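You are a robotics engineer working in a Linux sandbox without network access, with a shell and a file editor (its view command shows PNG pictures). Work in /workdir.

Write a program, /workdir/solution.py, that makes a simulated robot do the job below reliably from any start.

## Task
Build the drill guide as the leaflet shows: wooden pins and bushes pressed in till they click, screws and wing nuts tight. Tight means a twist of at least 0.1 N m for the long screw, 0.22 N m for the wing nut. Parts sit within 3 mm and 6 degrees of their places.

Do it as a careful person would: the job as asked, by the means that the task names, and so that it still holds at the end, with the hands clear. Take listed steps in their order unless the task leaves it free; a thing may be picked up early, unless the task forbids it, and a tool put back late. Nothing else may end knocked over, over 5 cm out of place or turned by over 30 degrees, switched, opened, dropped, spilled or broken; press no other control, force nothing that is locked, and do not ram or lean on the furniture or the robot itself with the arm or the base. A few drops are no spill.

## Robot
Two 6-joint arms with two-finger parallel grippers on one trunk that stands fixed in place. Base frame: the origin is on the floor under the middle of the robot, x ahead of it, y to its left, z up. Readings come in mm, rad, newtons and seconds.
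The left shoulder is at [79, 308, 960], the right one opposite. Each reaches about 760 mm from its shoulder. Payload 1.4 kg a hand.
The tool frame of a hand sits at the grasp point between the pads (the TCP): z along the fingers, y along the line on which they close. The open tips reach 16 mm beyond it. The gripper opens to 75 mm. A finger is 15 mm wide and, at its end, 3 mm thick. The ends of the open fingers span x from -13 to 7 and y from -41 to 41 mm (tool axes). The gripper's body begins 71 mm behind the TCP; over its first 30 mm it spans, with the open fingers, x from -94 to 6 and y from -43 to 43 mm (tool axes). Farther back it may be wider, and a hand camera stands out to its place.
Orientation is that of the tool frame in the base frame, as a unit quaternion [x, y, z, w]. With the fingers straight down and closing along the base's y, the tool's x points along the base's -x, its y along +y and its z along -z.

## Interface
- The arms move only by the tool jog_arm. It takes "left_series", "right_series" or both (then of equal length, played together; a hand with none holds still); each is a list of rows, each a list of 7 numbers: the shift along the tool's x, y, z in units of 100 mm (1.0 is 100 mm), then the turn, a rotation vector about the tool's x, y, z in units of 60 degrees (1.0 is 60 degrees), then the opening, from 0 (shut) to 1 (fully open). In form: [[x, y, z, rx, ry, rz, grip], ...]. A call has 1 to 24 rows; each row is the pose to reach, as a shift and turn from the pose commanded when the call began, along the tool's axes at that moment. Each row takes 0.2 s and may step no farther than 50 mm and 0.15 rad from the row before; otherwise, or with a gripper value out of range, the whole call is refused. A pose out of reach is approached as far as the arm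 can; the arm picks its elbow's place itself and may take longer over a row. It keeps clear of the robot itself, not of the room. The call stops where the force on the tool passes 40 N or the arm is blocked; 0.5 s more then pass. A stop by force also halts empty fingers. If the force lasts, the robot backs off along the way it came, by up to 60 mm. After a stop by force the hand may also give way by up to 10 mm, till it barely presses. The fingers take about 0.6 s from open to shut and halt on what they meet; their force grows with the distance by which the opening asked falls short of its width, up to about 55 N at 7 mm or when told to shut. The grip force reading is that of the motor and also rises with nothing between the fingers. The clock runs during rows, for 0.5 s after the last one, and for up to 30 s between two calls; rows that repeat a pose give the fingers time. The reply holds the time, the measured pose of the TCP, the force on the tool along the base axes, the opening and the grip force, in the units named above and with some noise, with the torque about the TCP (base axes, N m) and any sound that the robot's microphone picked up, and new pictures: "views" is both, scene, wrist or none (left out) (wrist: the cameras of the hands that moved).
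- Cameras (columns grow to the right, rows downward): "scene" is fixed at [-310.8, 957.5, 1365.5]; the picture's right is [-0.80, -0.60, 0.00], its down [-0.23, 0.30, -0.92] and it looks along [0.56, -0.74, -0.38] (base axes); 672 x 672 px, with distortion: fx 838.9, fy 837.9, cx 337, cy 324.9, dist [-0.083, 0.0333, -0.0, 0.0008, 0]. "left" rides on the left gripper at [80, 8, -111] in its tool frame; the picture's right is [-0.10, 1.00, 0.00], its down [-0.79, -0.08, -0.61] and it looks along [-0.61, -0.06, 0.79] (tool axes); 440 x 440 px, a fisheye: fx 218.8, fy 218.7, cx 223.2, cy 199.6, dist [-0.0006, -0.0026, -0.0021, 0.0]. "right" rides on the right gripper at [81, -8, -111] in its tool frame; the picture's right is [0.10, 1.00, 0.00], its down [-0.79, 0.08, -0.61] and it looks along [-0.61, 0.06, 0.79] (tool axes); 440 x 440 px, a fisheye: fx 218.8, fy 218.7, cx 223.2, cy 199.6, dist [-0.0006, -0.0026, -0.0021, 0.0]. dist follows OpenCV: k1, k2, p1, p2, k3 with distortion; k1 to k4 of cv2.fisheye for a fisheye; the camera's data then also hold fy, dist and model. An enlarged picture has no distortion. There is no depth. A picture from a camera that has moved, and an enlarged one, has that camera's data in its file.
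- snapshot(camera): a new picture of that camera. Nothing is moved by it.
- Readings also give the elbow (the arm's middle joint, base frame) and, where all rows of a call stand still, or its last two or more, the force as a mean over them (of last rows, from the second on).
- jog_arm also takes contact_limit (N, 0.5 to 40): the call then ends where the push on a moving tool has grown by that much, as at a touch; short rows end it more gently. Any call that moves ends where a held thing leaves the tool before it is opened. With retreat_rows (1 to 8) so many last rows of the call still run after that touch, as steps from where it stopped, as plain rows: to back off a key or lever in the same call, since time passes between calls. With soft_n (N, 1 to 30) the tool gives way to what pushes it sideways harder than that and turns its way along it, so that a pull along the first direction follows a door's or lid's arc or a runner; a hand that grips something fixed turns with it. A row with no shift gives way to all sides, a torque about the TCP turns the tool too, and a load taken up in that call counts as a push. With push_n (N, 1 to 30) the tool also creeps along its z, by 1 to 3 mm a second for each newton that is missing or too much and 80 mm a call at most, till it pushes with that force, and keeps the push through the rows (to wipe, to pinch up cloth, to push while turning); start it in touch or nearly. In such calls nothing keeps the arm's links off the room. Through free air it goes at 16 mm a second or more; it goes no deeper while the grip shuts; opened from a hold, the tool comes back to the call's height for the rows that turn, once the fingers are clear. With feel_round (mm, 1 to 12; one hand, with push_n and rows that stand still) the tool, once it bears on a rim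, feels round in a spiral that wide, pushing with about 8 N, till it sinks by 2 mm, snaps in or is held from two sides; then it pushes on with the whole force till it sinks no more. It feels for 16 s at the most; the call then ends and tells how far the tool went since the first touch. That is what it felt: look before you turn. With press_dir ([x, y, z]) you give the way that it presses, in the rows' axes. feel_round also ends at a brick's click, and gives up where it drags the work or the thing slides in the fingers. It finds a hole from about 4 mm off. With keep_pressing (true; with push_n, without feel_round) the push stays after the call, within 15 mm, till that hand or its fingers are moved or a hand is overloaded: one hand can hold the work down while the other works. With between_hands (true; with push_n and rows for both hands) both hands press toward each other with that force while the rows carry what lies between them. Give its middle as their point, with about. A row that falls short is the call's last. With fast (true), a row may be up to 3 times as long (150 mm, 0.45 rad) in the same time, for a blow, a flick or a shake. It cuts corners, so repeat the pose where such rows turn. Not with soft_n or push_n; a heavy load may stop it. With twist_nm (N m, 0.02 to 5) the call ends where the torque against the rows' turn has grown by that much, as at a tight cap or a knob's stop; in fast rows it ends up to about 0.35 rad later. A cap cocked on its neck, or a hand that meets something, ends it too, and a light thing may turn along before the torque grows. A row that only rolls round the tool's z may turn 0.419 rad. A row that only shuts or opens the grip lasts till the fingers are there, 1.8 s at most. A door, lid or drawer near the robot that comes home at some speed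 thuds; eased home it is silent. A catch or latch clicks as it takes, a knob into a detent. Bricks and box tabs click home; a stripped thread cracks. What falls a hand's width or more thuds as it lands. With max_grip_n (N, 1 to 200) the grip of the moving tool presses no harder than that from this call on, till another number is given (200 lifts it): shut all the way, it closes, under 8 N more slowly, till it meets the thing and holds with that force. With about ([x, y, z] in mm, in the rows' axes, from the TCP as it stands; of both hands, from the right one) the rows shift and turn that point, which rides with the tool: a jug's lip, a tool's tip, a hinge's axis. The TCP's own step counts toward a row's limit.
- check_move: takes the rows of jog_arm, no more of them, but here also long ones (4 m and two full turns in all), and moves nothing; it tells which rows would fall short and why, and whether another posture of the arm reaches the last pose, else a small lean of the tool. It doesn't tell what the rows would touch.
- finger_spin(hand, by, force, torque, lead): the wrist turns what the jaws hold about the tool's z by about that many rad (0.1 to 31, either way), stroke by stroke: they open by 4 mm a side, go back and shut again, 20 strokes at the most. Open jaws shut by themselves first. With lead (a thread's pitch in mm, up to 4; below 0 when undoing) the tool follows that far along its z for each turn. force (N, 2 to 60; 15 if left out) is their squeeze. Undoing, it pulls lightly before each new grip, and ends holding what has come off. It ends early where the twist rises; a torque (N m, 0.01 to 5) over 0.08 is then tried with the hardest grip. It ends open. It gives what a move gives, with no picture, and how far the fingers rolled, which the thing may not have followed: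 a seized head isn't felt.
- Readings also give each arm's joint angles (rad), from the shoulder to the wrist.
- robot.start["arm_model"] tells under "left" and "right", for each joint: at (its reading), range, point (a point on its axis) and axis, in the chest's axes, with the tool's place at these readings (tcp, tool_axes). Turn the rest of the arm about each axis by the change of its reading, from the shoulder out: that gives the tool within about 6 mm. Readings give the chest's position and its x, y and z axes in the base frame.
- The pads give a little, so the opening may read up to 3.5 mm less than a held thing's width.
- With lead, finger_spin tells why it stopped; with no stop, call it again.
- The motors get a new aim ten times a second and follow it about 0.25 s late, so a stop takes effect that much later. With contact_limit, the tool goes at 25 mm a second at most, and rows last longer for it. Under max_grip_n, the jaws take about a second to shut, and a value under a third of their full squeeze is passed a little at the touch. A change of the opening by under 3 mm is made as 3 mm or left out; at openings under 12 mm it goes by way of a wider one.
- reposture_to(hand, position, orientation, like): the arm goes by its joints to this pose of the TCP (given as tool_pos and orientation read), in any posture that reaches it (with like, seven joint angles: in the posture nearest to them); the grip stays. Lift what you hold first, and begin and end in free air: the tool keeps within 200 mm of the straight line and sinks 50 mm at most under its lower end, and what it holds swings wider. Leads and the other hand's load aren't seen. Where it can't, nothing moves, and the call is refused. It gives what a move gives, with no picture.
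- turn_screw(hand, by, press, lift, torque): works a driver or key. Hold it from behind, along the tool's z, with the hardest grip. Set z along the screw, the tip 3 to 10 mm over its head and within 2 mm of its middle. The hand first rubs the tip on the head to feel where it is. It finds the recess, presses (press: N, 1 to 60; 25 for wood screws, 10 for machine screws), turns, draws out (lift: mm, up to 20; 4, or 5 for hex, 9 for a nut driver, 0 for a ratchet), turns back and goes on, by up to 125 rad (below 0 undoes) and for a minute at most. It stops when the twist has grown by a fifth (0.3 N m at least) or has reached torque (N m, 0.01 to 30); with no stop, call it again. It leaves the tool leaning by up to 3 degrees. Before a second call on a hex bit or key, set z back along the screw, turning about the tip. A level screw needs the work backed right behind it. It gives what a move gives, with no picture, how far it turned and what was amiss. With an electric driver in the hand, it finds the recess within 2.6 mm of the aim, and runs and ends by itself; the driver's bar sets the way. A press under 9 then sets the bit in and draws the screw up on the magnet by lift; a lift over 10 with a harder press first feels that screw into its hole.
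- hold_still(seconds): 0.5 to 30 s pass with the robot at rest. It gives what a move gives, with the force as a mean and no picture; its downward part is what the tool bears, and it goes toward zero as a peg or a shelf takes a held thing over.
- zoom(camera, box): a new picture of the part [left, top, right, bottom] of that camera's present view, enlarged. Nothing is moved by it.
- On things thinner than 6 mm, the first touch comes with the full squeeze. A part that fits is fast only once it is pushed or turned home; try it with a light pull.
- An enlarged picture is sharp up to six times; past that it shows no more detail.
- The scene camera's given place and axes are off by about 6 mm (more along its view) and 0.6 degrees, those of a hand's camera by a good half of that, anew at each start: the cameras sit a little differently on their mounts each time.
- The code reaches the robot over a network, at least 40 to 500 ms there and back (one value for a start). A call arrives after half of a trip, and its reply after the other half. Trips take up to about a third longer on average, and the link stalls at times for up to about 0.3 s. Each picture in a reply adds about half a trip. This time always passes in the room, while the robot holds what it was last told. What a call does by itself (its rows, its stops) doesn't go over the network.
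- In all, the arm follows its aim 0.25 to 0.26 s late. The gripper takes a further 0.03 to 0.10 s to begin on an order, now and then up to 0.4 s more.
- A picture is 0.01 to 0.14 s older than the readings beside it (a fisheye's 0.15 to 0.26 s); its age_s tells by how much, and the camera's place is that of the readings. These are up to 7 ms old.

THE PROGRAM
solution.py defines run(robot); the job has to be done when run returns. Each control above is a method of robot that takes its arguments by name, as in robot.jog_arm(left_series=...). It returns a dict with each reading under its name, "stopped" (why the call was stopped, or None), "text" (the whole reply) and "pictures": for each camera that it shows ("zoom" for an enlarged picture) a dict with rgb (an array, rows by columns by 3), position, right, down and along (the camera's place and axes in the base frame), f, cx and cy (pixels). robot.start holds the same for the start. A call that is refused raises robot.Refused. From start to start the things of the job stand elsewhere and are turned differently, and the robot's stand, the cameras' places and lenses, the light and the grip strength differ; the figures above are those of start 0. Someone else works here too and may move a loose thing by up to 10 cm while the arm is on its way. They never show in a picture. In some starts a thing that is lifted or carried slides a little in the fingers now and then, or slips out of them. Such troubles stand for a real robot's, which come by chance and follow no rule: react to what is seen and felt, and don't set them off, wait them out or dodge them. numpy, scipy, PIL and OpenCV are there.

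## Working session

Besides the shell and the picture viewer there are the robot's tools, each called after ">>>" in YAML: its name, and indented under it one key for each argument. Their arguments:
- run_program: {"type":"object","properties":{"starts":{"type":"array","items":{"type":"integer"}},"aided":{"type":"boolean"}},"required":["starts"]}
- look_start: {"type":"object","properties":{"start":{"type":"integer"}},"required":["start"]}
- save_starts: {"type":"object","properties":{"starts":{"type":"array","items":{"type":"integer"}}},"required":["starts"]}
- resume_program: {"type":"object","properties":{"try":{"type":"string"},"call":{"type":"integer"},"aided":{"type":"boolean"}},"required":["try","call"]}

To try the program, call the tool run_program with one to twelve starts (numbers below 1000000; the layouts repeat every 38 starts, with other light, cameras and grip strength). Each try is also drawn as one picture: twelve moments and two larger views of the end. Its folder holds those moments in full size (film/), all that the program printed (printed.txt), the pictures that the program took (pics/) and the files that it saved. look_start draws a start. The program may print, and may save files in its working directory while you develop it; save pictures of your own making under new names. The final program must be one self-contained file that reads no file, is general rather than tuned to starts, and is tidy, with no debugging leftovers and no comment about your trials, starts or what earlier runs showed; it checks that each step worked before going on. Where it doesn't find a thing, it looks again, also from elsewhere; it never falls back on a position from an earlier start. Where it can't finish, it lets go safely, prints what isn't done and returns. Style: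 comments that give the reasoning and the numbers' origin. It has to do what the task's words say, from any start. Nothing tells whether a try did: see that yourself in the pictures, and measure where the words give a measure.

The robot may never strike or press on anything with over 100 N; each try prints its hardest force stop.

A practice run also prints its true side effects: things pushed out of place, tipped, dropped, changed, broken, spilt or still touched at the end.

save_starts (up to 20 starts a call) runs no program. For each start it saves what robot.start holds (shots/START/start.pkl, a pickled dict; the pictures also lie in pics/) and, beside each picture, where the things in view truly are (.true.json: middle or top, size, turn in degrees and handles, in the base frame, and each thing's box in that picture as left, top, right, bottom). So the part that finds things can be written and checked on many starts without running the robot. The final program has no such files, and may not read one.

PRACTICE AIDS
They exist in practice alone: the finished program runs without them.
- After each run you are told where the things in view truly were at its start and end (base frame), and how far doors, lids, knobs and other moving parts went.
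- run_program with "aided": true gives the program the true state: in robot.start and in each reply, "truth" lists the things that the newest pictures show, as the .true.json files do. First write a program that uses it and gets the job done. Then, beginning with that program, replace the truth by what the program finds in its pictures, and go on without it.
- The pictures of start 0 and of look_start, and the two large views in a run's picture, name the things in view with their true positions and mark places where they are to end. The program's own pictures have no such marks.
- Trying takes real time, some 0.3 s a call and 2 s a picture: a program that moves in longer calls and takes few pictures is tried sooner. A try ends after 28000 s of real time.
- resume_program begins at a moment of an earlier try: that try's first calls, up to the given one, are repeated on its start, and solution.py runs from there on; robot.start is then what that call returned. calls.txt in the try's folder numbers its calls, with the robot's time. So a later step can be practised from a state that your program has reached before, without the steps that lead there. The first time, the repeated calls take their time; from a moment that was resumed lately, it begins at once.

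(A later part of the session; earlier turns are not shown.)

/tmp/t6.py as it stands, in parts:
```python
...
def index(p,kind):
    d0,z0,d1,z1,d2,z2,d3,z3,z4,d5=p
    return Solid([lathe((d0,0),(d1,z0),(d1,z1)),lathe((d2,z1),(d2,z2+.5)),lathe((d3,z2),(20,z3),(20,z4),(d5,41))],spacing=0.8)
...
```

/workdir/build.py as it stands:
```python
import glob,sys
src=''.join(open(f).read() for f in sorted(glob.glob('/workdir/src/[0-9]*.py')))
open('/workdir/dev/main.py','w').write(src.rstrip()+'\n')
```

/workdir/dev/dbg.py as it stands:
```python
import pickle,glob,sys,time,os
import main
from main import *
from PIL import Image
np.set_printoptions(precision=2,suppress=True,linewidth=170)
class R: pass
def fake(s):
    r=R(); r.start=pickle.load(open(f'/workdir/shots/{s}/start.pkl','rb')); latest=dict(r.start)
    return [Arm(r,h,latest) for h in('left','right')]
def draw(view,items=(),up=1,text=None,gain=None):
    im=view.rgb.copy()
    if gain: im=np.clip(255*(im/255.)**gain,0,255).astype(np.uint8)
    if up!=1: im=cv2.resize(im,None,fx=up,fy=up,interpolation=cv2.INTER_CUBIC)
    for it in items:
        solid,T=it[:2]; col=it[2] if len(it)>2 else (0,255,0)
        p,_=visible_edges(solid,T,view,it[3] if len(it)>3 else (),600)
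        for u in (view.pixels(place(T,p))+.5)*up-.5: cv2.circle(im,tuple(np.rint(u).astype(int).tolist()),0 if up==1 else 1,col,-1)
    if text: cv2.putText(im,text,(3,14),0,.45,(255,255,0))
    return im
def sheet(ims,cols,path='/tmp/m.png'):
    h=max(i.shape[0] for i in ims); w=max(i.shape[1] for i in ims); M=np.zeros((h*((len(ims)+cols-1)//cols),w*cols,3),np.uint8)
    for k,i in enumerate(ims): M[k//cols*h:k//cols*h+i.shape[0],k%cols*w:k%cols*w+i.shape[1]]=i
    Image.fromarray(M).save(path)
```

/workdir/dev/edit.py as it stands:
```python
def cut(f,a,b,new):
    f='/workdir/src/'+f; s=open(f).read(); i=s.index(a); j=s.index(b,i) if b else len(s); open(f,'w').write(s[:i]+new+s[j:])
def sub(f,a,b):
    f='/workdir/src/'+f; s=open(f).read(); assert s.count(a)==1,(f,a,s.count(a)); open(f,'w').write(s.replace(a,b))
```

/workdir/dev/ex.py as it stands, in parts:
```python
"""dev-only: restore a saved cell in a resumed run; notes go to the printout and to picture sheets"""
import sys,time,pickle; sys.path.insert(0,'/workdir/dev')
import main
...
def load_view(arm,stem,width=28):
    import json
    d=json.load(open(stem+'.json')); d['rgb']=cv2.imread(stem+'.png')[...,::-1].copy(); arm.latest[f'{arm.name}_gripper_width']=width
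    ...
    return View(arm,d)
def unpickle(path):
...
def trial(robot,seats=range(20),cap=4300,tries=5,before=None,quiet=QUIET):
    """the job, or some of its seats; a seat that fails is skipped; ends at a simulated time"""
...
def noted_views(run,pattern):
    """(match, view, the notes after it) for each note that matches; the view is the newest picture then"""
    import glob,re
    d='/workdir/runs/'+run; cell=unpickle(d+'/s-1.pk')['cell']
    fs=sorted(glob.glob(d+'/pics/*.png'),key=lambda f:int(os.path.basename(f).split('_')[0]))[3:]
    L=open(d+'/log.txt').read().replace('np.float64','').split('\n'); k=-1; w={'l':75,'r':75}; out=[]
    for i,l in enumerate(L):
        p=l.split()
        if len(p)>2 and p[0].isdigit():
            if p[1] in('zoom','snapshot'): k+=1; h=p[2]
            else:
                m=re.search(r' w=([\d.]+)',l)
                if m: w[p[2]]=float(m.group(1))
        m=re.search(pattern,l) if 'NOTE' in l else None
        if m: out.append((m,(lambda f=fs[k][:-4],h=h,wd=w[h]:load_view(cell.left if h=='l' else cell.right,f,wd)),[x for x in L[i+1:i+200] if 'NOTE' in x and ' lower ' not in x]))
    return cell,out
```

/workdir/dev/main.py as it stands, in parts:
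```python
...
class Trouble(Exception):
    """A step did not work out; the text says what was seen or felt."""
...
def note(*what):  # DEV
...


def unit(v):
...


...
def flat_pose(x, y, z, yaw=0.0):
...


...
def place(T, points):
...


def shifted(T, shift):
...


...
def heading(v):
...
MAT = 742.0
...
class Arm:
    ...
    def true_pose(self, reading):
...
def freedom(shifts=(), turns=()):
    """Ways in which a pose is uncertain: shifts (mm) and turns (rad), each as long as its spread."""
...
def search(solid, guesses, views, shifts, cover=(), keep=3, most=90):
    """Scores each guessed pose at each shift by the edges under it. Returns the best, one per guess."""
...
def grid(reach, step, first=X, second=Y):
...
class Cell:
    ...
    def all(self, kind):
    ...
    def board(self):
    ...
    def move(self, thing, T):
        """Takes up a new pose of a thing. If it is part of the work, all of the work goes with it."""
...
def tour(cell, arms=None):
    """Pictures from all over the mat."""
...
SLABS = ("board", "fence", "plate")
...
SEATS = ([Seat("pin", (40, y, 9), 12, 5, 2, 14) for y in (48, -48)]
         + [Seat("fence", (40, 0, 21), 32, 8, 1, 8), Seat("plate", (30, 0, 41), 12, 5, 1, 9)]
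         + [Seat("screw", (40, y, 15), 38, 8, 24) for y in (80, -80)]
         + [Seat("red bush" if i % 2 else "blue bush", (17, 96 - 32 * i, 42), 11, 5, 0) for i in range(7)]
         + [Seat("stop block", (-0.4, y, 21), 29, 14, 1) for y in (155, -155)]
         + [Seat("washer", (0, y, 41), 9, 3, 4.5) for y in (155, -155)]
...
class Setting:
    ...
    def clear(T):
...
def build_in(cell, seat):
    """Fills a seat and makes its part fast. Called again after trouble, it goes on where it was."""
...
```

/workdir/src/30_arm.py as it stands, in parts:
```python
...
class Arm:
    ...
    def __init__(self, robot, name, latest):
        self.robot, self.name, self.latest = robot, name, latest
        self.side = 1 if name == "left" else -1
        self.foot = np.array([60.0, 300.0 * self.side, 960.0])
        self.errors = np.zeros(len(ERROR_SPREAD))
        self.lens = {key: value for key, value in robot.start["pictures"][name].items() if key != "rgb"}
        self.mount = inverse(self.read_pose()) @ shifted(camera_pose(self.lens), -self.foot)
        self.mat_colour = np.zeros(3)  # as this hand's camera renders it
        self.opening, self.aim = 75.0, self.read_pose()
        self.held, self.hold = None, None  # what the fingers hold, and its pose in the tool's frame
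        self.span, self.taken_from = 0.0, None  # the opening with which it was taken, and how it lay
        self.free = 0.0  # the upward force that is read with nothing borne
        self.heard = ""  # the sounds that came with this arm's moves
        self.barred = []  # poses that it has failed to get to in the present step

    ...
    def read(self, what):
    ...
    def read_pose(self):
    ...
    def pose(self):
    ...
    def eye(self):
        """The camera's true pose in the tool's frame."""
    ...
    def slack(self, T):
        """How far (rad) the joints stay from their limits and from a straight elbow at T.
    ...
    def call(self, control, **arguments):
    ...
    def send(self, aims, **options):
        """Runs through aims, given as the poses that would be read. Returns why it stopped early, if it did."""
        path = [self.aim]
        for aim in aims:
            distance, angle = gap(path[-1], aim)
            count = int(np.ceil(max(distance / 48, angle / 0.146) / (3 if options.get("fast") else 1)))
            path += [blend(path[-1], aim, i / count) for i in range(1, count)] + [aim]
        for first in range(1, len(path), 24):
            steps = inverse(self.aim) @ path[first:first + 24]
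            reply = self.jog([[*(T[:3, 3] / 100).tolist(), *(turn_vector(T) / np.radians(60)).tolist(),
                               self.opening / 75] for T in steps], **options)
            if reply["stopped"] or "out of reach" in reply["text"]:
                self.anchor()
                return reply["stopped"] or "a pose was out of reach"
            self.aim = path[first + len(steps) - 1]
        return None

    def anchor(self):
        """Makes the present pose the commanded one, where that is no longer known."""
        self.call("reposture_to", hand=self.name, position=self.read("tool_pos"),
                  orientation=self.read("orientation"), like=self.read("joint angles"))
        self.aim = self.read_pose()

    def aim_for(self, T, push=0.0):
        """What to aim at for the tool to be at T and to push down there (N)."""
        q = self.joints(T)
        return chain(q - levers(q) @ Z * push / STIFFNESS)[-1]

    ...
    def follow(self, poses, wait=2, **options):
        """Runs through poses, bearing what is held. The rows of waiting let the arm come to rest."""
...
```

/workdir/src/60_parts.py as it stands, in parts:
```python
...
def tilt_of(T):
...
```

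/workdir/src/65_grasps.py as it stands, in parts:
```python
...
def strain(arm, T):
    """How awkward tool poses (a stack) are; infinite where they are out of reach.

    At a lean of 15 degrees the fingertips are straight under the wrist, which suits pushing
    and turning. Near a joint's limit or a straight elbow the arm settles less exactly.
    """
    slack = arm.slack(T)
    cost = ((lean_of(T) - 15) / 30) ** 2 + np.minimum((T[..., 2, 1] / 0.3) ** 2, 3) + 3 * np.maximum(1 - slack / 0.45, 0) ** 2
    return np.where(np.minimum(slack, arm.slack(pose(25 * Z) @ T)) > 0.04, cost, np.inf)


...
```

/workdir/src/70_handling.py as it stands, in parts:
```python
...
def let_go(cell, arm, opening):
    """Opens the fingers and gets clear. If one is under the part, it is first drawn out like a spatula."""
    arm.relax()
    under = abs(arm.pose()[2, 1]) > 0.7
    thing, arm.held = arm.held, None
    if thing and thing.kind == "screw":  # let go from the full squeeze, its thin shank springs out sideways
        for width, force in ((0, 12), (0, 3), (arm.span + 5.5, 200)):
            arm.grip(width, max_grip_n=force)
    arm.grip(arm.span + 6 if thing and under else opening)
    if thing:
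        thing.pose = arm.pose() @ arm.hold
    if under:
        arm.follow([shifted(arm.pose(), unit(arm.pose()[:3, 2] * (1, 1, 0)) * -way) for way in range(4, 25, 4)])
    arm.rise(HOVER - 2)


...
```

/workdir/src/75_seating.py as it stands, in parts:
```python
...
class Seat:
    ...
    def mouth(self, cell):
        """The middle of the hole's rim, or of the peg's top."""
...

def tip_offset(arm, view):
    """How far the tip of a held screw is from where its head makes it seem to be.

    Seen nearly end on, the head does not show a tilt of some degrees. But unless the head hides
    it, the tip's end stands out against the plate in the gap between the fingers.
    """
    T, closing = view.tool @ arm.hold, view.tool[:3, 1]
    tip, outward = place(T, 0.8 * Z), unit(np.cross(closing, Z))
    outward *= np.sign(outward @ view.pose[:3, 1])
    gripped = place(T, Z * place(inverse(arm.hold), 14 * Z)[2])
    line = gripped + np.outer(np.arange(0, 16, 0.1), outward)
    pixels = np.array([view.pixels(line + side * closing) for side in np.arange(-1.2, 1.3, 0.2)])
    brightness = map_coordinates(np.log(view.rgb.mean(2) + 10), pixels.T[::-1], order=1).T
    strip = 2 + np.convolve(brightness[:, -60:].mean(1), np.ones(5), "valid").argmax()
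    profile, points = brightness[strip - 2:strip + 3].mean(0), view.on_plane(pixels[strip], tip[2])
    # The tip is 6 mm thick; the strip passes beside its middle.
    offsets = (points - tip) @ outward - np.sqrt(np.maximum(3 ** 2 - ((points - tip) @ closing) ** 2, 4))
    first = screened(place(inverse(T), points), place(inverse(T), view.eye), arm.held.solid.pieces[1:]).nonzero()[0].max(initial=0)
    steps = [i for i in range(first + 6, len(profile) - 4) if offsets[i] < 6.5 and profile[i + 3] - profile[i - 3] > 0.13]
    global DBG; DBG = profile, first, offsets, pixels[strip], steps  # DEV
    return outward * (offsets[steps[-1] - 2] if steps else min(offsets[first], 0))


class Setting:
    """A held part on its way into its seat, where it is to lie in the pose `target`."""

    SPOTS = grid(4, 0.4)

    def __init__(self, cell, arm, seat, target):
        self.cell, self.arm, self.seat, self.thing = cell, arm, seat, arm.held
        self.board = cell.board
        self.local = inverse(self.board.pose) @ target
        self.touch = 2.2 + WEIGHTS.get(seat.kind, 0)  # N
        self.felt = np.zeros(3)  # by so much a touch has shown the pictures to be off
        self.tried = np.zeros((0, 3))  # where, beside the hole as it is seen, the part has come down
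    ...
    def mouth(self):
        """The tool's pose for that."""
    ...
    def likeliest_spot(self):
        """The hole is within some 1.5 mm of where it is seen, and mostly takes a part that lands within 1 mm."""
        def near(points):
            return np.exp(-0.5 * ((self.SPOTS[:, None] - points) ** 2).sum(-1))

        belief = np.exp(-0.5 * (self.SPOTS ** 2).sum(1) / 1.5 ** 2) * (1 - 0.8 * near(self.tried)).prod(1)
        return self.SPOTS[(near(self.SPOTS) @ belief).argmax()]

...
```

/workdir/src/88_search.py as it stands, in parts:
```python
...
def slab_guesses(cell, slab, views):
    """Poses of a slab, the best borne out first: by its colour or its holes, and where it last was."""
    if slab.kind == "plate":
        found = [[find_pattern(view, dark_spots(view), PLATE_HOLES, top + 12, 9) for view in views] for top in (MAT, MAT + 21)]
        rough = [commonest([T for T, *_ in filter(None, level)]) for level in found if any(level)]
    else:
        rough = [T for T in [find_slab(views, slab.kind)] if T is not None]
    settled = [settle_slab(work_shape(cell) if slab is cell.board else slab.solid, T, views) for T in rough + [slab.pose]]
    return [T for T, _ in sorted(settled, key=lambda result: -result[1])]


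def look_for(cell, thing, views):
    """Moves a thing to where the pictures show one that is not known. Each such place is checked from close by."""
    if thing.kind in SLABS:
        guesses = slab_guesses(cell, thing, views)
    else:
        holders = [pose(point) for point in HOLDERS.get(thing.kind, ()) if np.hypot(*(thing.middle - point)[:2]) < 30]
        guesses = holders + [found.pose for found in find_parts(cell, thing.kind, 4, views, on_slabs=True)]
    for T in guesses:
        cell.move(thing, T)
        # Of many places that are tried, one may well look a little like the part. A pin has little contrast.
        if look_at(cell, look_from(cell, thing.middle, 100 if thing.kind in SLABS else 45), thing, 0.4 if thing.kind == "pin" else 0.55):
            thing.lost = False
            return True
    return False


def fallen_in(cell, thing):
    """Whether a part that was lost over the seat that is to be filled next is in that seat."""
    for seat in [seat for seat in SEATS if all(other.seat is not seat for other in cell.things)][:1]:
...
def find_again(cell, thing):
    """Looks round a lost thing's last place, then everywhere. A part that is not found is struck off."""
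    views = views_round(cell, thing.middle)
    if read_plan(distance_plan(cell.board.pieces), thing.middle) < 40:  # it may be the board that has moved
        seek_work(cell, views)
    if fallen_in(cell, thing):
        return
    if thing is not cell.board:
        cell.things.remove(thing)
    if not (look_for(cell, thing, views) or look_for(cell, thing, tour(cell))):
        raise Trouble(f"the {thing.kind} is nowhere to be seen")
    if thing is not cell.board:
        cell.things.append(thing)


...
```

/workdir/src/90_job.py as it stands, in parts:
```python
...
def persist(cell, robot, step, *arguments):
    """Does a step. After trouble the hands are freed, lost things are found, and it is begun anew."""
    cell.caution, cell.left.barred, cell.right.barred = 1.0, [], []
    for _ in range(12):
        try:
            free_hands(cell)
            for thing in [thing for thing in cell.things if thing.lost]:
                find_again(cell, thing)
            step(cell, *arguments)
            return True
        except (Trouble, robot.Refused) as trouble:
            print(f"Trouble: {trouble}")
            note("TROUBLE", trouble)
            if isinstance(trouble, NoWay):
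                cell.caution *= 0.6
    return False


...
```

```bash
cd /workdir; cat > /tmp/e1.py <<'EOF'
import sys; sys.path.insert(0,'/workdir/dev')
from edit import *
s=open('/workdir/src/75_seating.py').read()
a=s.index('def tip_offset'); b=s.index('class Setting:')
open('/tmp/tip_offset_old.py','w').write(s[a:b])
open('/workdir/src/75_seating.py','w').write(s[:a]+s[b:])
sub('75_seating.py','    SPOTS = grid(4, 0.4)','    SPOTS = grid(5.5, 0.4)')
sub('75_seating.py','''        def near(points):
            return np.exp(-0.5 * ((self.SPOTS[:, None] - points) ** 2).sum(-1))

        belief = np.exp(-0.5 * (self.SPOTS ** 2).sum(1) / 1.5 ** 2) * (1 - 0.8 * near(self.tried)).prod(1)
''','''        def near(points, spread=1.0):
            return np.exp(-0.5 * ((self.SPOTS[:, None] - points) ** 2).sum(-1) / spread ** 2)

        # A screw is seen end on, where a tilt does not show: its tip may be some mm off, towards the fingers' heels.
        offsets = np.outer((0, 0, 2.5, 4.5) if self.thing.kind == "screw" else 0, unit(self.mouth()[:3, 0] * (1, 1, 0)))
        belief = near(offsets, 1.5).sum(1) * (1 - 0.8 * near(self.tried)).prod(1)
''')
sub('30_arm.py','''        self.call("reposture_to", hand=self.name, position=self.read("tool_pos"),
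                  orientation=self.read("orientation"), like=self.read("joint angles"))
        self.aim = self.read_pose()
''','''        try:
            self.call("reposture_to", hand=self.name, position=self.read("tool_pos"),
                      orientation=self.read("orientation"), like=self.read("joint angles"))
            self.adrift = False
        except self.robot.Refused:  # too close to the robot's own body
            self.adrift = True
        self.aim = self.read_pose()
''')
sub('30_arm.py','''            self.aim = path[first + len(steps) - 1]
        return None
''','''            self.aim = path[first + len(steps) - 1]
        if self.adrift:
            self.anchor()
        return None
''')
sub('30_arm.py','''        self.held, self.hold = None, None  #''','''        self.adrift = False  # then the aim is only roughly the pose that is commanded
        self.held, self.hold = None, None  #''')
sub('70_handling.py','''        arm.follow([shifted(arm.pose(), unit(arm.pose()[:3, 2] * (1, 1, 0)) * -way) for way in range(4, 25, 4)])
''','''        steps = [shifted(arm.pose(), unit(arm.pose()[:3, 2] * (1, 1, 0)) * -way) for way in range(4, 25, 4)]
        arm.follow([T for T in steps if arm.slack(T) > 0])
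''')
sub('65_grasps.py','''    return np.where(np.minimum(slack, arm.slack(pose(25 * Z) @ T)) > 0.04, cost, np.inf)
''','''    clear = pose(25 * Z) @ T  # a hand with one finger under the part is also drawn back
    clear[..., :2, 3] -= 24 * T[..., :2, 2] * (abs(T[..., 2:3, 1]) > 0.7)
    return np.where(np.minimum(slack, arm.slack(clear)) > 0.04, cost, np.inf)
''')
sub('88_search.py','''    """Poses of a slab, the best borne out first: by its colour or its holes, and where it last was."""''','''    """Poses of a slab, the best borne out first: by its colour or its holes, and round where it last was."""''')
sub('88_search.py','''    return [T for T, _ in sorted(settled, key=lambda result: -result[1])]
''','''    if slab is not cell.board:  # one that has fallen may lie on the other slabs, and not level
        fallen = [flat_pose(*slab.pose[:2, 3], MAT + height, heading(slab.pose[:3, 0]) + yaw)
                  for height in (0, 12, 21, 33, 45) for yaw in np.radians(np.arange(-12, 13, 3))]
        settled += [fit(slab.solid, T, views, freedom(4 * np.eye(3), 0.04 * np.eye(3)), 4)
                    for T in search(slab.solid, fallen, views, grid(45, 3), keep=4, most=120)]
    note("slab guesses", [(place(T, slab.solid.middle).round(), round(tilt_of(T)), round(support, 2)) for T, support in settled])
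    return [T for T, _ in sorted(settled, key=lambda result: -result[1])[:3]]
''')
sub('88_search.py','''    if not (look_for(cell, thing, views) or look_for(cell, thing, tour(cell))):
        raise Trouble(f"the {thing.kind} is nowhere to be seen")
    if thing is not cell.board:
        cell.things.append(thing)
''','''    XXX
''')
EOF
python /tmp/e1.py; grep -n "def let_down" -A14 src/*.py; grep -n "def floor_at" -A14 src/*.py; grep -n "def neighbours" -A8 src/*.py; grep -n "def find_parts" -A42 src/60_parts.py;  grep NOTE runs/078_start51/log.txt | grep -v " lower " | awk -F'[][]' '$2>440' | cut -c1-200 | head -30
```

```text
src/60_parts.py:30:def let_down(cell, kind, T, *without):
src/60_parts.py-31-    """A part's pose moved straight up or down till it touches what it lies on."""
src/60_parts.py-32-    for x, y, z in WASHER_PLACES:
src/60_parts.py-33-        if kind == "washer" and np.hypot(T[0, 3] - x, T[1, 3] - y) < 14 and abs(T[2, 2]) > 0.95:
src/60_parts.py-34-            return shifted(T, Z * (z - T[2, 3]))
src/60_parts.py-35-    floor = floor_at(cell, place(T, SOLIDS[kind].middle[None]), *without)[0]
src/60_parts.py-36-    return shifted(T, Z * (floor - place(T, SOLIDS[kind].corners)[:, 2].min()))
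src/60_parts.py-37-
src/60_parts.py-38-
src/60_parts.py-39-def resting(cell, kind, middle, tilt, yaw, *without, roll=0):
src/60_parts.py-40-    """A part rolled about its z axis, tilted about its y axis, turned (degrees), and let down at a place."""
src/60_parts.py-41-    axes = Rotation.from_euler("ZYZ", (yaw, tilt, roll), degrees=True).as_matrix()
src/60_parts.py-42-    return let_down(cell, kind, pose(middle, axes) @ pose(-SOLIDS[kind].middle), *without)
src/60_parts.py-43-
src/60_parts.py-44-
src/60_parts.py:16:def floor_at(cell, points, *without):
src/60_parts.py-17-    """The height of what lies under each point: table, mat, or a slab lying on the mat."""
src/60_parts.py-18-    on_mat = (points[:, 0] > MAT_X[0]) & (points[:, 1] > MAT_Y[0]) & (points[:, 1] < MAT_Y[1])
src/60_parts.py-19-    height = np.where(on_mat, MAT, TABLE)
src/60_parts.py-20-    for thing in cell.things:
src/60_parts.py-21-        if thing.kind in ("board", "fence", "plate") and thing not in without:
src/60_parts.py-22-            corners = thing.solid.parts[0]
src/60_parts.py-23-            local = place(inverse(thing.pose), points)
src/60_parts.py-24-            top = thing.pose[2, 3] + corners[:, 2].max()
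src/60_parts.py-25-            above = (abs(local[:, :2]) < corners[:, :2].max(0)).all(1) & (points[:, 2] > top - 6)
src/60_parts.py-26-            height = np.where(above, np.maximum(height, top), height)
src/60_parts.py-27-    return height
src/60_parts.py-28-
src/60_parts.py-29-
src/60_parts.py-30-def let_down(cell, kind, T, *without):
src/60_parts.py:70:def neighbours(cell, thing, middle, reach=70):
src/60_parts.py-71-    """What may hide a part at this place, for `cover`."""
src/60_parts.py-72-    near = [other for other in cell.things if other is not thing
src/60_parts.py-73-            and np.linalg.norm(other.middle - middle) < other.solid.radius + reach]
src/60_parts.py-74-    return [(other.solid, other.pose) for other in near] + [(RACK_SHAPES, np.eye(4))]
src/60_parts.py-75-
src/60_parts.py-76-
src/60_parts.py-77-def painted(kind, logs, glare=0.0):
src/60_parts.py-78-    """Where colours (logarithms of red, green and blue) are those of a kind's paint or wood."""
188:def find_parts(cell, kind, count, views, on_slabs=False):
189-    """Up to `count` parts of a kind that the cell does not know of yet, the clearest first."""
190-    found, places = [], likely_places(cell, kind, views, count + 3)
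191-    for slab in (thing for thing in cell.things if on_slabs and thing.kind in SLABS):
192-        places += likely_places(cell, kind, views, 2, slab)
193-    for likeness, middle in places:
194-        chosen = best_views(views, middle)
195-        if chosen:
196-            T, support = recognise(cell, kind, middle, chosen, grid(10, 1.5))
197-            found.append((likeness * support, T))
198-    things = []
199-    for _, T in sorted(found, key=lambda result: -result[0]):
200-        thing = Thing(kind, T)
201-        if all(np.linalg.norm(thing.middle - other.middle) > 14 for other in things + cell.things):
202-            things.append(thing)
203-    return things[:count]
204-
205-
  NOTE [441] work pin 0.92 [-2.   0.4  0. ] 0.51 #51
  NOTE [441] high pin 0.92 [-0.4 -0.3  3.6] #52
  NOTE [447] push [0.2 0.2 0.7] 2.90
  NOTE [448] push [-0.3 -0.5 -0.4] 6.30
  NOTE [449] push [-1.5 -0.3 -1.5] 12.00
  NOTE [450] push [-1.4 -1.3 -2. ] 16.00
  NOTE [451] push [-2.7 -2.5 -3.2] 19.90
  NOTE [452] HEARD snap
  NOTE [452] push [-5.9 -4.3 -9.7] 23.00
  NOTE [453] pressed #53
  NOTE [456] work pin 0.95 [ 0.4 -0.2  0. ] 0.45 #54
  NOTE [456] high pin 0.92 [-0.3 -0.3 -0.7] #55
  NOTE [456] DONE 1 pin t=874 cpu=70
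  NOTE [456] plan fence [329.5 -91.6 752.6] 0 [(9.4, 'l', 42, True)]
  NOTE [461] look fence 0.81 [-1.6 -0.6  0.3] 0.14 #56
  NOTE [467] grip 29.50 30 [-0.  -1.  -0.8] [-0.1  0.8 -0.1]
  NOTE [470] TROUBLE the fence has slipped out of the fingers
  NOTE [483] seek 0.45 [1.  0.3 0.2] 0.18 #57
  NOTE [488] look fence 0.35 [-4.4  8.5  0. ] 0.00 #58
  NOTE [490] look fence 0.31 [ 0.2 -6.2  0. ] 2.05 #59
  NOTE [567] look fence 0.00 [0. 0. 0.] 0.00 #60
  NOTE [569] look fence 0.28 [ 3.  -0.2 -0. ] 2.05 #61
  NOTE [569] TROUBLE the fence is nowhere to be seen
  NOTE [646] look fence 0.00 [0. 0. 0.] 0.00 #62
  NOTE [648] look fence 0.00 [0. 0. 0.] 0.00 #63
  NOTE [648] TROUBLE no fence is to be seen
  NOTE [725] look fence 0.00 [0. 0. 0.] 0.00 #64
  NOTE [727] look fence 0.00 [0. 0. 0.] 0.00 #65
  NOTE [727] TROUBLE no fence is to be seen
  NOTE [804] look fence 0.00 [0. 0. 0.] 0.00 #66
```

```bash
cd /workdir; cat > /tmp/e2.py <<'EOF'
import sys; sys.path.insert(0,'/workdir/dev')
from edit import *
sub('88_search.py','''    if thing is not cell.board:
        cell.things.remove(thing)
    XXX
''','''    if thing.kind not in SLABS:
        cell.things.remove(thing)
    if not (look_for(cell, thing, views) or look_for(cell, thing, tour(cell))):
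        raise Trouble(f"the {thing.kind} is nowhere to be seen")
    if thing.kind not in SLABS:
        cell.things.append(thing)
''')
sub('88_search.py','A part that is not found is struck off.','A small part that is not found is struck off.')
sub('88_search.py','''    for T in guesses:
        cell.move(thing, T)
''','''    last = thing.pose
    for T in guesses:
        cell.move(thing, T)
''')
sub('88_search.py','''            thing.lost = False
            return True
    return False


def fallen_in''','''            thing.lost = False
            return True
    cell.move(thing, last)
    return False


def fallen_in''')
sub('88_search.py','''    if slab.kind == "plate":
        found''','''    if slab.kind == "plate":
        found''')
sub('90_job.py','''        except (Trouble, robot.Refused) as trouble:''','''        except (Trouble, robot.Refused, ValueError, IndexError) as trouble:  # the last two: a search had nothing to choose from''')
EOF
python /tmp/e2.py; sed -i 's/for a in cell.arms: a.barred=getattr(a,.barred.,\[\])/for a in cell.arms: a.barred=getattr(a,"barred",[]); a.adrift=False/' dev/ex.py; python build.py
cat > /tmp/t1.py <<'EOF'
import sys,re,glob; sys.path.insert(0,'/workdir/dev')
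from ex import *
main.note=lambda *a:print(*[x for x in a if not isinstance(x,tuple)])
d='/workdir/runs/078_start51'; cell=unpickle(d+'/s1.pk')['cell']
for t in cell.things:
    if t.seat: t.seat=SEATS[0]
fs=sorted(glob.glob(d+'/pics/*.png'),key=lambda f:int(os.path.basename(f).split('_')[0]))[3:]
k=-1; views=[]
for l in open(d+'/log.txt'):
    p=l.split()
    if len(p)>2 and p[0].isdigit() and p[1] in('zoom','snapshot'):
        k+=1
        if 470<int(p[0])<=483: views.append(load_view(cell.left if p[2]=='l' else cell.right,fs[k][:-4],75))
    if l.startswith('470 '): print(l[:300])
f=cell.all('fence')[0]; print(len(views),f.middle,cell.board.middle,cell.all('plate')[0].middle)
for off in ((28,0,0),(-20,20,0),(0,-28,20)):
  for t in [f]:
    b=cell.board.pose
    f.pose=flat_pose(*np.array(sys.argv[1:3],float)+off[:2],MAT+off[2],heading(f.pose[:3,0]))
    t0=time.time(); g=slab_guesses(cell,f,views); print(time.time()-t0)
cv2.imwrite('/tmp/m.png',np.hstack([draw(v,[(f.solid,g[0],(0,255,0))]) for v in views])[...,::-1])
EOF
grep -n "^46[89] \|^470 " runs/078_start51/log.txt | cut -c1-200; grep -n "fence" runs/078_start51/printed.txt | tail -3; ls runs/078_start51 | grep -v "^n[0-9]" | head -20
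```

```text
666:468 jog_arm l n=10 [-30.5, 6.8, -27.9, -0.9, -1.1, 0.8, 0.0] {} -> t=902.6 p=[428.3, 9.6, 798.1] F=[1.0, -0.9, -1.8] T=[-0.01, -0.02, -0.05] w=29.5/53.9 {"left joints allow a turn about the tool's
667:469 jog_arm l n=18 [-27.2, 100.2, -17.8, -0.6, -0.2, 0.1, 0.0] {} -> t=907.2 p=[528.7, -1.1, 842.5] F=[-0.1, 0.5, -0.4] T=[-0.02, 0.03, -0.02] w=0.0/42.4 {'stopped': 'stopped in row 16 (left hand)
668:470 reposture_to l n=0  {'hand': 'left', 'position': [528.7, -1.1, 842.5], 'orientation': [0.668, 0.639, -0.253, 0.285], 'like': [0.436, 0.941, 0.0, 1.096, 0.679, 0.894, -1.026]} -> t=908.2 p=[528
5:[806] TROUBLE no fence is to be seen
6:[885] TROUBLE no fence is to be seen
7:[885] FAILED 2 fence
calls.txt
film
film.png
log.txt
pics
printed.txt
s-1.pk
s0.pk
s1.pk
solution.py
```

```bash
cd /workdir; cat > /tmp/t1b.py <<'EOF'
import sys; sys.path.insert(0,'/workdir/dev')
from ex import *
cell=unpickle('/workdir/runs/078_start51/s1.pk')['cell']; a=cell.left
T=a.true_pose(pose(np.array([528.7,-1.1,842.5])-a.foot,Rotation.from_quat([0.668, 0.639, -0.253, 0.285]).as_matrix())); print(T[:3,3])
EOF
python /tmp/t1b.py; X=$(python /tmp/t1b.py | tr -d '[]' | awk '{print $1,$2}'); OMP_NUM_THREADS=1 python /tmp/t1.py $X 2>&1 | sed 's/array//g; s/np.float64//g' | cut -c1-400
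```

```text
[427.3 -97.7 837.7]
470 reposture_to l n=0  {'hand': 'left', 'position': [528.7, -1.1, 842.5], 'orientation': [0.668, 0.639, -0.253, 0.285], 'like': [0.436, 0.941, 0.0, 1.096, 0.679, 0.894, -1.026]} -> t=908.2 p=[528.6, -1.3, 842.4] F=[0.3, 0.0, 0.3] T=[-0.03, -0.01, -0.03] w=0.0/42.0 {}

4 [329.5 -91.6 752.6] [ 427.1 -102.8  768.9] [ 387.8 -104.3  770.2]
slab guesses [(([411., -79., 752.]), 0, (0.27)), (([ 453., -102.,  752.]), 0, (0.21)), (([414., -89., 744.]), 3, (0.28)), (([ 409., -102.,  755.]), 2, (0.23)), (([432., -80., 802.]), 3, (0.25)), (([409., -89., 757.]), 2, (0.24))]
1.7391135692596436
slab guesses [(([411., -79., 752.]), 0, (0.27)), (([406., -71., 752.]), 0, (0.28)), (([400., -93., 787.]), 1, (0.65)), (([372., -71., 762.]), 11, (0.49)), (([400., -91., 787.]), 0, (0.59)), (([372., -81., 765.]), 11, (0.54))]
1.8785195350646973
slab guesses [(([411., -79., 752.]), 0, (0.27)), (([ 410., -128.,  772.]), 0, (0.21)), (([400., -92., 787.]), 1, (0.65)), (([400., -93., 787.]), 1, (0.65)), (([402., -93., 782.]), 2, (0.52)), (([ 394., -106.,  796.]), 2, (0.32))]
1.603959560394287
```

```bash
cd /workdir; cat > /tmp/e3.py <<'EOF'
import sys; sys.path.insert(0,'/workdir/dev')
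from edit import *
sub('88_search.py','''        fallen = [flat_pose(*slab.pose[:2, 3], MAT + height, heading(slab.pose[:3, 0]) + yaw)
                  for height in (0, 12, 21, 33, 45) for yaw in np.radians(np.arange(-12, 13, 3))]
''','''        fallen = [flat_pose(*(slab.pose[:3, 3] + point)[:2], MAT + height, heading(slab.pose[:3, 0]) + yaw) for point in grid(50, 40)
                  for height in (0, 12, 21, 33, 45) for yaw in np.radians(np.arange(-12, 13, 3))]
''')
sub('88_search.py','grid(45, 3), keep=4, most=120)]','grid(27, 3), keep=6, most=120)]')
EOF
python /tmp/e3.py; python build.py;  OMP_NUM_THREADS=1 python /tmp/t1.py 427 -98 2>&1 | sed 's/array//g; s/np.float64//g' | cut -c1-400; cat src/78_turning.py
```

```text
470 reposture_to l n=0  {'hand': 'left', 'position': [528.7, -1.1, 842.5], 'orientation': [0.668, 0.639, -0.253, 0.285], 'like': [0.436, 0.941, 0.0, 1.096, 0.679, 0.894, -1.026]} -> t=908.2 p=[528.6, -1.3, 842.4] F=[0.3, 0.0, 0.3] T=[-0.03, -0.01, -0.03] w=0.0/42.0 {}

4 [329.5 -91.6 752.6] [ 427.1 -102.8  768.9] [ 387.8 -104.3  770.2]
slab guesses [(([411., -79., 752.]), 0, (0.27)), (([ 453., -102.,  752.]), 0, (0.21)), (([400., -93., 787.]), 1, (0.65)), (([372., -81., 765.]), 11, (0.53)), (([372., -80., 765.]), 11, (0.54)), (([ 372., -113.,  764.]), 11, (0.51)), (([400., -93., 787.]), 1, (0.65)), (([399., -61., 787.]), 0, (0.53))]
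7.057588815689087
slab guesses [(([411., -79., 752.]), 0, (0.27)), (([406., -78., 752.]), 0, (0.28)), (([400., -93., 787.]), 1, (0.65)), (([400., -93., 787.]), 1, (0.65)), (([372., -18., 762.]), 11, (0.55)), (([371., -17., 765.]), 11, (0.57)), (([372., -43., 764.]), 11, (0.52)), (([371., -16., 766.]), 11, (0.57))]
6.533186674118042
slab guesses [(([411., -79., 752.]), 0, (0.27)), (([ 409., -133.,  772.]), 0, (0.23)), (([372., -81., 765.]), 11, (0.53)), (([400., -93., 787.]), 1, (0.65)), (([372., -86., 763.]), 7, (0.5)), (([ 372., -113.,  764.]), 11, (0.5)), (([372., -59., 765.]), 11, (0.5)), (([372., -80., 765.]), 11, (0.54))]
6.808464765548706
# ======================================================================================
# Turning screws and nuts
# ======================================================================================

STEP = 7.5  # degrees of a stroke per row: half a turn is one call


def stroke_for(cell, thing, centre, opening, span, tip=TIP):
    """The arm and the tool poses of an easy clockwise stroke of the fingertips round a point.

    The more the hand leans, the farther it reaches, but the less of its pads is on the part.
    """
    obstacles, best = cell.obstacles(thing), (-np.inf, None, None)
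    for arm, lean in itertools.product(cell.arms, (10, 16, 22, 28)):
        tools = np.array([pose(centre - R @ tip, R) for R in (hand_axes(yaw, lean) for yaw in np.arange(200, -200, -STEP))])
        slacks = arm.slack(tools)
        free = [slack > 0.08 and not arm.is_barred(T) and obstacles.around(arm, shifted(T, 3 * Z), opening) > 0.2
                for T, slack in zip(tools, slacks)]
        for first in range(len(tools)):
            count = min((free[first:] + [False]).index(False), round(span / STEP) + 1)
            worth = count - lean + 10 * min(slacks[first:first + count].min(initial=1), 0.3)
            if count > 5 and worth > best[0]:
                best = worth, arm, tools[first:first + count]
    if best[1] is None:
        raise NoWay(f"no hand can turn the {thing.kind}")
    return best[1:]


def pivot_of(start, end):
    """The upright axis round which one pose has turned into another."""
    motion = end @ inverse(start)
    return np.r_[np.linalg.solve(np.eye(2) - motion[:2, :2], motion[:2, 3] + motion[:2, 2] * start[2, 3]), 0]


def tighten_screw(cell, thing):
    """Turns a screw by its head, with the fingertips on the plate, till it will go no farther.

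    The pads slip on the head at about 0.14 N m. That is over the twist that is asked and
    does the thread no harm, so the screw is tight once strokes meet 0.1 N m near their start.
    """
    under_head = thing.seat.mouth(cell)
    arm, tools = stroke_for(cell, thing, under_head, 20, 160)
    cell.travel(arm, shifted(tools[0], 20 * Z), 24)
    height_of(cell, arm, thing)
    axis = thing.seat.mouth(cell)
    tools = pose(axis - under_head) @ tools
    arm.opening = 20
    arm.follow(arm.line(shifted(tools[0], 7 * Z), 5))
    arm.trim(shifted(tools[0], 7 * Z), up=4)
    tools = pose(-Z * lower(arm, tools[0], 5, 1.8)) @ tools
    drift, stops = np.zeros(3), 0
    for _ in range(26):  # the thread takes six turns
        pressed = pose(drift - 1.5 * Z) @ tools
        if arm.grip(0) < 2:
            break
        start = arm.pose()
        stopped = arm.follow(pressed[1:], wait=0, twist_nm=0.1)
        reached = int(np.argmin([gap(arm.pose(), T)[1] for T in tools]))
        note("stroke", arm.width(), reached, drift, (start - tools[0])[:3, 3], (arm.pose() - tools[reached])[:3, 3], arm.bearing(), bool(stopped))
        if arm.width() < 2:
            break
        stops = stops + 1 if stopped and reached < 6 and arm.width() > 8 else 0  # the head reads 9.3 mm
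        if stopped:
            arm.follow(pressed[reached:reached + 4])
        elif reached > 11:  # the head has led the hand round its true axis
            drift = np.clip(drift + 0.6 * (pivot_of(start, arm.pose()) - axis * (1, 1, 0) - drift), -3, 3)
        if stops == 3:
            break
        arm.grip(20)
        first = shifted(tools[0], drift)
        arm.follow([*(pose(drift - 1.5 * Z) @ tools)[reached:0:-2], shifted(first, -1.5 * Z)], fast=True)
        arm.trim(first, 1.5, 9, 2)
        if arm.pose()[2, 3] > first[2, 3] + 1:
            lower(arm, first, 0.5, 1.8)
    arm.grip(20)
    arm.rise(20)
    return stops == 3 and height_of(cell, arm, thing) < 2


def tighten_nut(cell, thing):
    """Turns a wing nut down till it takes about 0.45 N m, twice what is asked.

    The fingers shut on the hub and drive the wings with their edges, which they meet 25 degrees
    past square. Where the hand cannot go back so far, shutting them turns the nut on by itself.
    """
    board, tip = cell.board, np.array([-1.0, 0, 17])
    centre = place(board.pose @ thing.seat.local, 5 * Z)
    arm, tools = stroke_for(cell, thing, centre, 48, 180, tip)
    span, first = STEP * (len(tools) - 1), shifted(tools[0], -centre)

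    def tool(angle, height):
        axis = place(board.pose @ thing.seat.local, (5 + height) * Z)
        return swung(shifted(first, axis), axis, -Z * np.radians(angle))

    def sweep(start, end, height):
        return [tool(angle, height) for angle in np.linspace(start, end, int(np.ceil(abs(end - start) / STEP)) + 2)[1:]]

    def turned(T):
        return (np.degrees(heading(first[:3, 1]) - heading(T[:3, 1])) + 90) % 360 - 90

    cell.travel(arm, tool(0, 26), 50)
    for _ in range(20):  # the thread takes five turns
        height = height_of(cell, arm, thing)
        angle = np.clip((turned(thing.pose) + 110 + 45) % 180 - 45, 0, span)
        arm.follow(sweep(0, angle, height + 5))
        arm.trim(tool(angle, height), 1.2, 2, 3)
        width = arm.grip(0)
        arm.follow(sweep(angle, span, height - 0.5), wait=1, twist_nm=0.3)
        start = angle  # DEV
        angle = turned(arm.pose())
        while arm.twist() < 0.58 and angle < span - 3:  # the roll joint's friction is 0.1 N m of that
            angle += 6
            arm.follow([tool(angle, height - 0.5)])
        tight = arm.twist() >= 0.58
        note("stroke", height, start, width, angle, (arm.pose() - tool(angle, height))[:3, 3], arm.bearing(), arm.twist(), arm.read("ft_torque")[2], arm.width())
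        arm.follow([arm.pose()])
        arm.grip(50)
        if tight:
            break
        arm.follow(sweep(turned(arm.pose()), 0, height + 8)[::-2][::-1], fast=True)
    arm.rise(26)
    return tight and height_of(cell, arm, thing) < 2
```

```bash
cd /workdir; cat > /tmp/solution_skip.py <<'EOF'
import sys; sys.path.insert(0,'/workdir/dev')
import ex
from ex import *
def run(robot):
    kept={}
    def no_turning(cell,thing): kept[thing]=thing.pose; return True
    def build(cell,seat):
        main.build_in(cell,seat)
        if kept:
            t,T=kept.popitem(); t.pose=T
    main.tighten_screw=no_turning; ex.build_in=build
    trial(robot,tries=6,cap=3700)
EOF
cat solution.py; cp /tmp/solution_skip.py solution.py; cp -r src /tmp/src_bak_081; for s in 2 5 17; do (OMP_NUM_THREADS=1 timeout 550 python dev/dry.py full $s > /tmp/dry_$s.txt 2>&1 &) ; done; sleep 200; tail -n 3 /tmp/dry_{2,5,17}.txt | cut -c1-200
```

```text
import sys; sys.path.insert(0,'/workdir/dev')
from ex import *
def run(robot):
    trial(robot,tries=6)
==> /tmp/dry_2.txt <==
[] plan pin [590. 198. 764.] 0 [(88.4, 'l', 45, False)]
    move pin [590. 198. 764.] 0 -> [590. 198. 764.] 0 l
  TROUBLE the pin could not be taken

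==> /tmp/dry_5.txt <==
    stroke 187.5
[] plan index pin [ 490.  -502.   762.5] 0 [(0.0, 'r', 15, True)]
  OK 57s

==> /tmp/dry_17.txt <==
    move index pin [423. 258. 761.] 36 -> [465. 123. 762.] 0 l
[] plan index pin [465.  123.  762.5] 0 [(0.4, 'l', 27, True)]
  OK 68s
```

```bash
cd /workdir; cut -c1-160 /tmp/dry_2.txt | head -30; cat dev/dry.py | head -70; cat src/85_board.py
```

```text
START 2 feet [-35. 350. 959.] excess 188 goal [ 395. -155.] 13
    move stop block [ 423. -337.  752.] 0 -> [ 390. -402.  752.] 0 r
    move red bush [418.  72. 753.] 0 -> [390.  98. 752.] 0 l
    move red bush [329.  37. 753.] 0 -> [ 440. -377.  752.] 0 r
    move wing nut [ 347. -275.  751.] 90 -> [ 540. -377.  751.] 90 r
    pull 155.0 [-18.  -4.   0.] r 50 slack 0.44 -> [ 561. -117.] 3
    pull -155.0 [-18.  -4.   0.] r 35 slack 0.52 -> [ 552. -120.] 0
    move plate [ 385. -112.  748.] 0 -> [ 340. -155.  748.] 0 r
    move fence [ 455. -113.  752.] 0 -> [ 398. -155.  752.] 0 r
    pull 155.0 [-48. -11.   0.] r 45 slack 0.45 -> [ 528. -129.] 9
    pull -155.0 [-58. -10.   0.] r 30 slack 0.46 -> [ 499. -138.] -2
    pull 155.0 [-11.  -2.   0.] r 30 slack 0.31 -> [ 494. -139.] 0
    move plate [ 340. -155.  748.] 0 -> [ 455. -140.  769.] 0 r
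    move fence [ 398. -155.  752.] 0 -> [ 330. -155.  752.] 0 r
    pull -155.0 [-51.  -8.   0.] r 20 slack 0.50 -> [ 468. -149.] -9
    pull 155.0 [-63.  -3.   0.] r 30 slack 0.51 -> [ 436. -154.] 3
    pull -155.0 [-17.  -1.   0.] r 15 slack 0.61 -> [ 428. -154.] 0
  board [ 428. -154.] excess 43 5s
[] plan pin [525. 246. 764.] 0 [(14.6, 'l', 48, True), (27.5, 'l', 42, False)]
[] plan pin [525. 288. 764.] 0 [(55.3, 'l', 42, False)]
    move pin [525. 288. 764.] 0 -> [590. 198. 764.] 0 l
[] plan pin [590. 198. 764.] 0 [(58.4, 'l', 45, False)]
    move pin [590. 198. 764.] 0 -> [590. 198. 764.] 0 l
[] plan pin [590. 198. 764.] 0 [(61.4, 'l', 45, False)]
    move pin [590. 198. 764.] 0 -> [590. 198. 764.] 0 l
[] plan pin [590. 198. 764.] 0 [(64.4, 'l', 45, False)]
    move pin [590. 198. 764.] 0 -> [590. 198. 764.] 0 l
[] plan pin [590. 198. 764.] 0 [(67.4, 'l', 45, False)]
    move pin [590. 198. 764.] 0 -> [590. 198. 764.] 0 l
[] plan pin [590. 198. 764.] 0 [(70.4, 'l', 45, False)]
"""offline dry run of the planner with ideal moves"""
import sys; sys.path.insert(0,'/workdir/dev')
from ex import *
def fake(cell):
    for a in cell.arms: a.here=cell.home(a); a.opening=75
    Arm.pose=lambda a:a.here
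    Arm.width=lambda a:a.opening if not a.held else a.span
    def follow(a,poses,**k): a.here=poses[-1]
    Arm.follow=follow
    main.look_at=lambda *a:True
    def take(cell,thing,g):
        a=g.arm; a.opening=g.opening; cell.travel(a,shifted(g.pose,HOVER*Z)); a.held,a.hold,a.span,a.taken_from=thing,g.hold,g.width,thing.pose; a.opening=0; a.here=shifted(g.pose,28*Z); return True
    def put_down(cell,a,target,opening):
        t=a.held; cell.travel(a,shifted(target@inverse(a.hold),10*Z)); a.held=None; a.opening=opening; a.here=shifted(a.here,12*Z)
        print('    move',t.kind,t.middle.round(),round(tilt_of(t.pose)),'->',place(target,t.solid.middle).round(),round(tilt_of(target)),a.name[0]); t.pose=target
        if t.kind in RIGHTS_ITSELF and 0.1<tilt_of(t.pose)<35: t.pose=let_down(cell,t.kind,swung(t.pose,t.pose[:3,3],unit(np.cross(t.pose[:3,2],Z))*np.radians(tilt_of(t.pose))),t)
    def pull(cell,stud,shift):
        b=cell.board; start=place(b.pose,stud); a,T=reach_for(cell,start,10*Z,22,onward=shift); a.opening=22; cell.travel(a,shifted(T,30*Z))
        cell.move(b,towed(b.pose,stud,start+shift)); a.here=shifted(T,shift+22*Z)
        print('    pull',stud[1],shift.round(),a.name[0],round(lean_of(T)),'slack %.2f'%a.slack(T),'->',b.pose[:2,3].round(),round(np.degrees(heading(b.pose[:3,0]))))
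    main.take,main.put_down,main.pull=take,put_down,pull
if __name__=='__main__':
  full=sys.argv[1]=='full'; STATE['quiet']=() if full else ('plan',)
  for s in sys.argv[2:]:
    cell=unpickle(f'/workdir/runs/014_start{s}/found3.pk')['cell']; fake(cell); t0=time.time()
    print('START',s,'feet',cell.left.base().round(),'excess %.0f'%beyond_reach(cell,cell.board.pose),'goal',work_place(cell)[:2,3],'%.0f'%beyond_reach(cell,work_place(cell)))
    try:
        for i,seat in enumerate(SEATS):
            if i in (0,4): bring_board(cell); print('  board',cell.board.pose[:2,3].round(),'excess %.0f'%beyond_reach(cell,cell.board.pose),'%.0fs'%(time.time()-t0))
            if not full and i>=4: break
            t=next_part(cell,seat)
            if full or i in(2,3):
                a,target=deliver(cell,t,seat); cell.travel(a,shifted(target@inverse(a.hold),(seat.travel+14)*Z)); a.held=None; a.opening=a.span+12
            else: target=seat.poses(cell)[0]
            t.pose,t.seat=target,seat
            if full and seat.kind=='wing nut': print('    stroke',len(stroke_for(cell,t,place(target,5*Z),48,180,np.array([-1.0,0,17]))[1])*STEP)
            if full and seat.kind=='screw': print('    stroke',len(stroke_for(cell,t,place(target,38*Z),20,160)[1])*STEP)
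        print('  OK %.0fs'%(time.time()-t0))
    except Trouble as e: print('  TROUBLE',e)
# ======================================================================================
# Drawing the board into reach
# ======================================================================================

STUDS = np.array([(0, 155, 38), (0, -155, 38)], float)  # where the pads take them, in the board's frame
FINGER_ROOM = 16.0  # mm beside a slab: for a finger, its play and the error of putting down


def beyond_reach(cell, T):
    """By how much (mm) the worst seat is beyond easy reach with the board at T.

    Up to 515 mm from its foot an arm leans its hand by under 15 degrees; to turn it by half a
    turn there, as a nut needs, it has to be nearer.
    """
    seats = place(T, [seat.local[:3, 3] for seat in SEATS])
    distances = np.min([np.hypot(*(seats - arm.base())[:, :2].T) for arm in cell.arms], 0)
    return (distances - [480 if seat.kind == "wing nut" else 515 for seat in SEATS]).max()


def work_place(cell):
    """Where the board is to stand: no nearer than it has to be, and by a way clear of racks and washers."""
    room, board = distance_plan(FURNITURE + [lathe((36, z), x=x, y=y) for x, y, z in WASHER_PLACES]), cell.board

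    def clear(T):
        return all(read_plan(room, place(blend(board.pose, T, share), board.solid.skin)).min() > 12 for share in (1, 0.75, 0.5))

    poses = [flat_pose(x, y, MAT) for x in range(395, 580, 5) for y in range(-180, -30, 5)]
    return min(filter(clear, poses), default=board.pose,
               key=lambda T: max(beyond_reach(cell, T), 0) + 0.1 * gap(T, board.pose)[0])


def towed(T, stud, point):
    """The board's pose once a stud is drawn to a point: the other end follows like a trailer's axle."""
    for hitch in np.linspace(place(T, stud), point, 12):
        T = flat_pose(0, 0, MAT, heading((hitch - place(T, stud * (1, -1, 1))) * np.sign(stud[1])) - np.pi / 2)
        T = shifted(T, (hitch - place(T, stud)) * (1, 1, 0))
    return T


def free_pull(cell, stud, goal):
    """The shift by which a stud can be drawn towards its place before the board is askew or near something."""
    board, riders = cell.board, cell.on_board()
    room = np.minimum(distance_plan([piece for thing in cell.things if thing not in riders for piece in thing.pieces]),
                      distance_plan(FURNITURE) + FINGER_ROOM - 6)
    least = min(read_plan(room, place(board.pose, board.solid.skin)).min() - 1, FINGER_ROOM)
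    most = max(abs(heading(board.pose[:3, 0])), np.radians(9))
    start, shift = place(board.pose, stud), np.zeros(3)
    for point in np.linspace(start, place(goal, stud), 50):
        T = towed(board.pose, stud, point)
        if abs(heading(T[:3, 0])) > most + 0.001 or read_plan(room, place(T, board.solid.skin)).min() < least:
            break
        shift = (point - start) * (1, 1, 0)
    return shift


def pull(cell, stud, shift):
    """Draws the board along by one of its studs."""
    board, pad = cell.board, 10 * Z
    start = place(board.pose, stud)
    arm, T = reach_for(cell, start, pad, 22, onward=shift)
    cell.travel(arm, shifted(T, 30 * Z), 22)
    if not look_at(cell, arm, board):
        raise Lost(board, "is not where it was seen")
    there = shifted(T, place(board.pose, stud) - start)
    arm.follow(arm.line(there, 5))
    arm.trim(there, 1.5, 3)
    if 4 < arm.grip(0) < 10:
        # The aim is a little high: the board's end had better hang in the fingers than be pressed on the mat.
        end = shifted(T, shift + 2 * Z)
        if not arm.follow(arm.line(end, 6)):
            arm.trim(end, 2.5, 6, 2)
        note("pulled", shift, (arm.pose() - end)[:3, 3], arm.width(), arm.read("contact_force"))
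        arm.follow([shifted(arm.pose(), Z * min(T[2, 3] - arm.pose()[2, 3], 0))])
        cell.move(board, towed(board.pose, stud, place(arm.pose(), pad)))
    let_go(cell, arm, 26)
    if not look_at(cell, arm, board):
        raise Lost(board, "has not followed the hand")


def clear_away(cell, corners):
    """Takes the small parts off a stretch of the mat."""
    room = distance_plan([corners])
    for thing in cell.loose():
        on_mat = np.vstack(thing.pieces)[:, 2].min() < MAT + 5
        if on_mat and read_plan(room, np.vstack(thing.pieces)).min() < FINGER_ROOM + 2:
            move_to(cell, thing, stands_aside(cell, thing, thing.pose))


def front_place(cell, slab, y):
    """The free place for a slab that is nearest the mat's front edge, if that gains 10 mm; else None."""
    others = [piece for other in cell.things if other.kind in SLABS and other is not slab for piece in other.pieces]
    room, half = distance_plan(others + FURNITURE), slab.solid.high[0]
    for x in np.arange(MAT_X[0] - 5 + half, slab.pieces[0][:, 0].max() - half - 10, 2):
        if read_plan(room, place(flat_pose(x, y, MAT), slab.solid.skin)).min() > FINGER_ROOM:
            return flat_pose(x, y, MAT)
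    return None


def make_way(cell, goal):
    """Moves the plate or the fence out of the board's way. False where neither can give more room.

    The plate fits on the board, before the pins and best between the studs; the fence does not.
    """
    slabs = [slab for kind in ("plate", "fence") for slab in cell.all(kind) if slab not in cell.on_board()]
    options = [(slab, cell.board.pose @ pose((-39, y, 21))) for slab in slabs if slab.kind == "plate" for y in (0, -80, 80)]
    options += [(slab, front_place(cell, slab, goal[1, 3])) for slab in slabs]
    for slab, T in options:
        if T is not None and slab_in_reach(cell, T):
            clear_away(cell, place(T, slab.solid.corners))
            if move_to(cell, slab, Places(cell, slab, flips(slab.kind, T))):
                return True
    return False


def slab_in_reach(cell, T):
    """A slab is gripped across, so the hand cannot lean forward to reach it: 510 mm ahead is the limit."""
    return T[0, 3] - np.mean([arm.base()[0] for arm in cell.arms]) < 510


def bring_board(cell):
    """Draws the board to where the hands can work on it, or as far as the fence lying before it needs.

    While the fence's seat is in reach, fence and plate are left lying: built in, they are out of the way.
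    """
    board, goal = cell.board, work_place(cell)
    if beyond_reach(cell, board.pose) < max(beyond_reach(cell, goal), 0) + 20:
        return
    way = np.vstack([place(T, board.solid.corners) for T in (board.pose, goal)])
    cell.lane = [np.vstack([way, place(goal, board.solid.corners) * (0, 1, 1) + X * MAT_X[0]])]
    for _ in range(24):
        if np.linalg.norm(place(board.pose, STUDS) - place(goal, STUDS), axis=1).max() < 14:
            break
        clear_away(cell, np.vstack([place(T, board.solid.corners) for T in (board.pose, goal)]))
        stud, shift = max(((stud, free_pull(cell, stud, goal)) for stud in STUDS), key=lambda pair: np.linalg.norm(pair[1]))
        if np.linalg.norm(shift) > 7:
            pull(cell, stud, shift)
        elif slab_in_reach(cell, board.pose @ pose((65, 0, 0))) or not make_way(cell, goal):
            break
```

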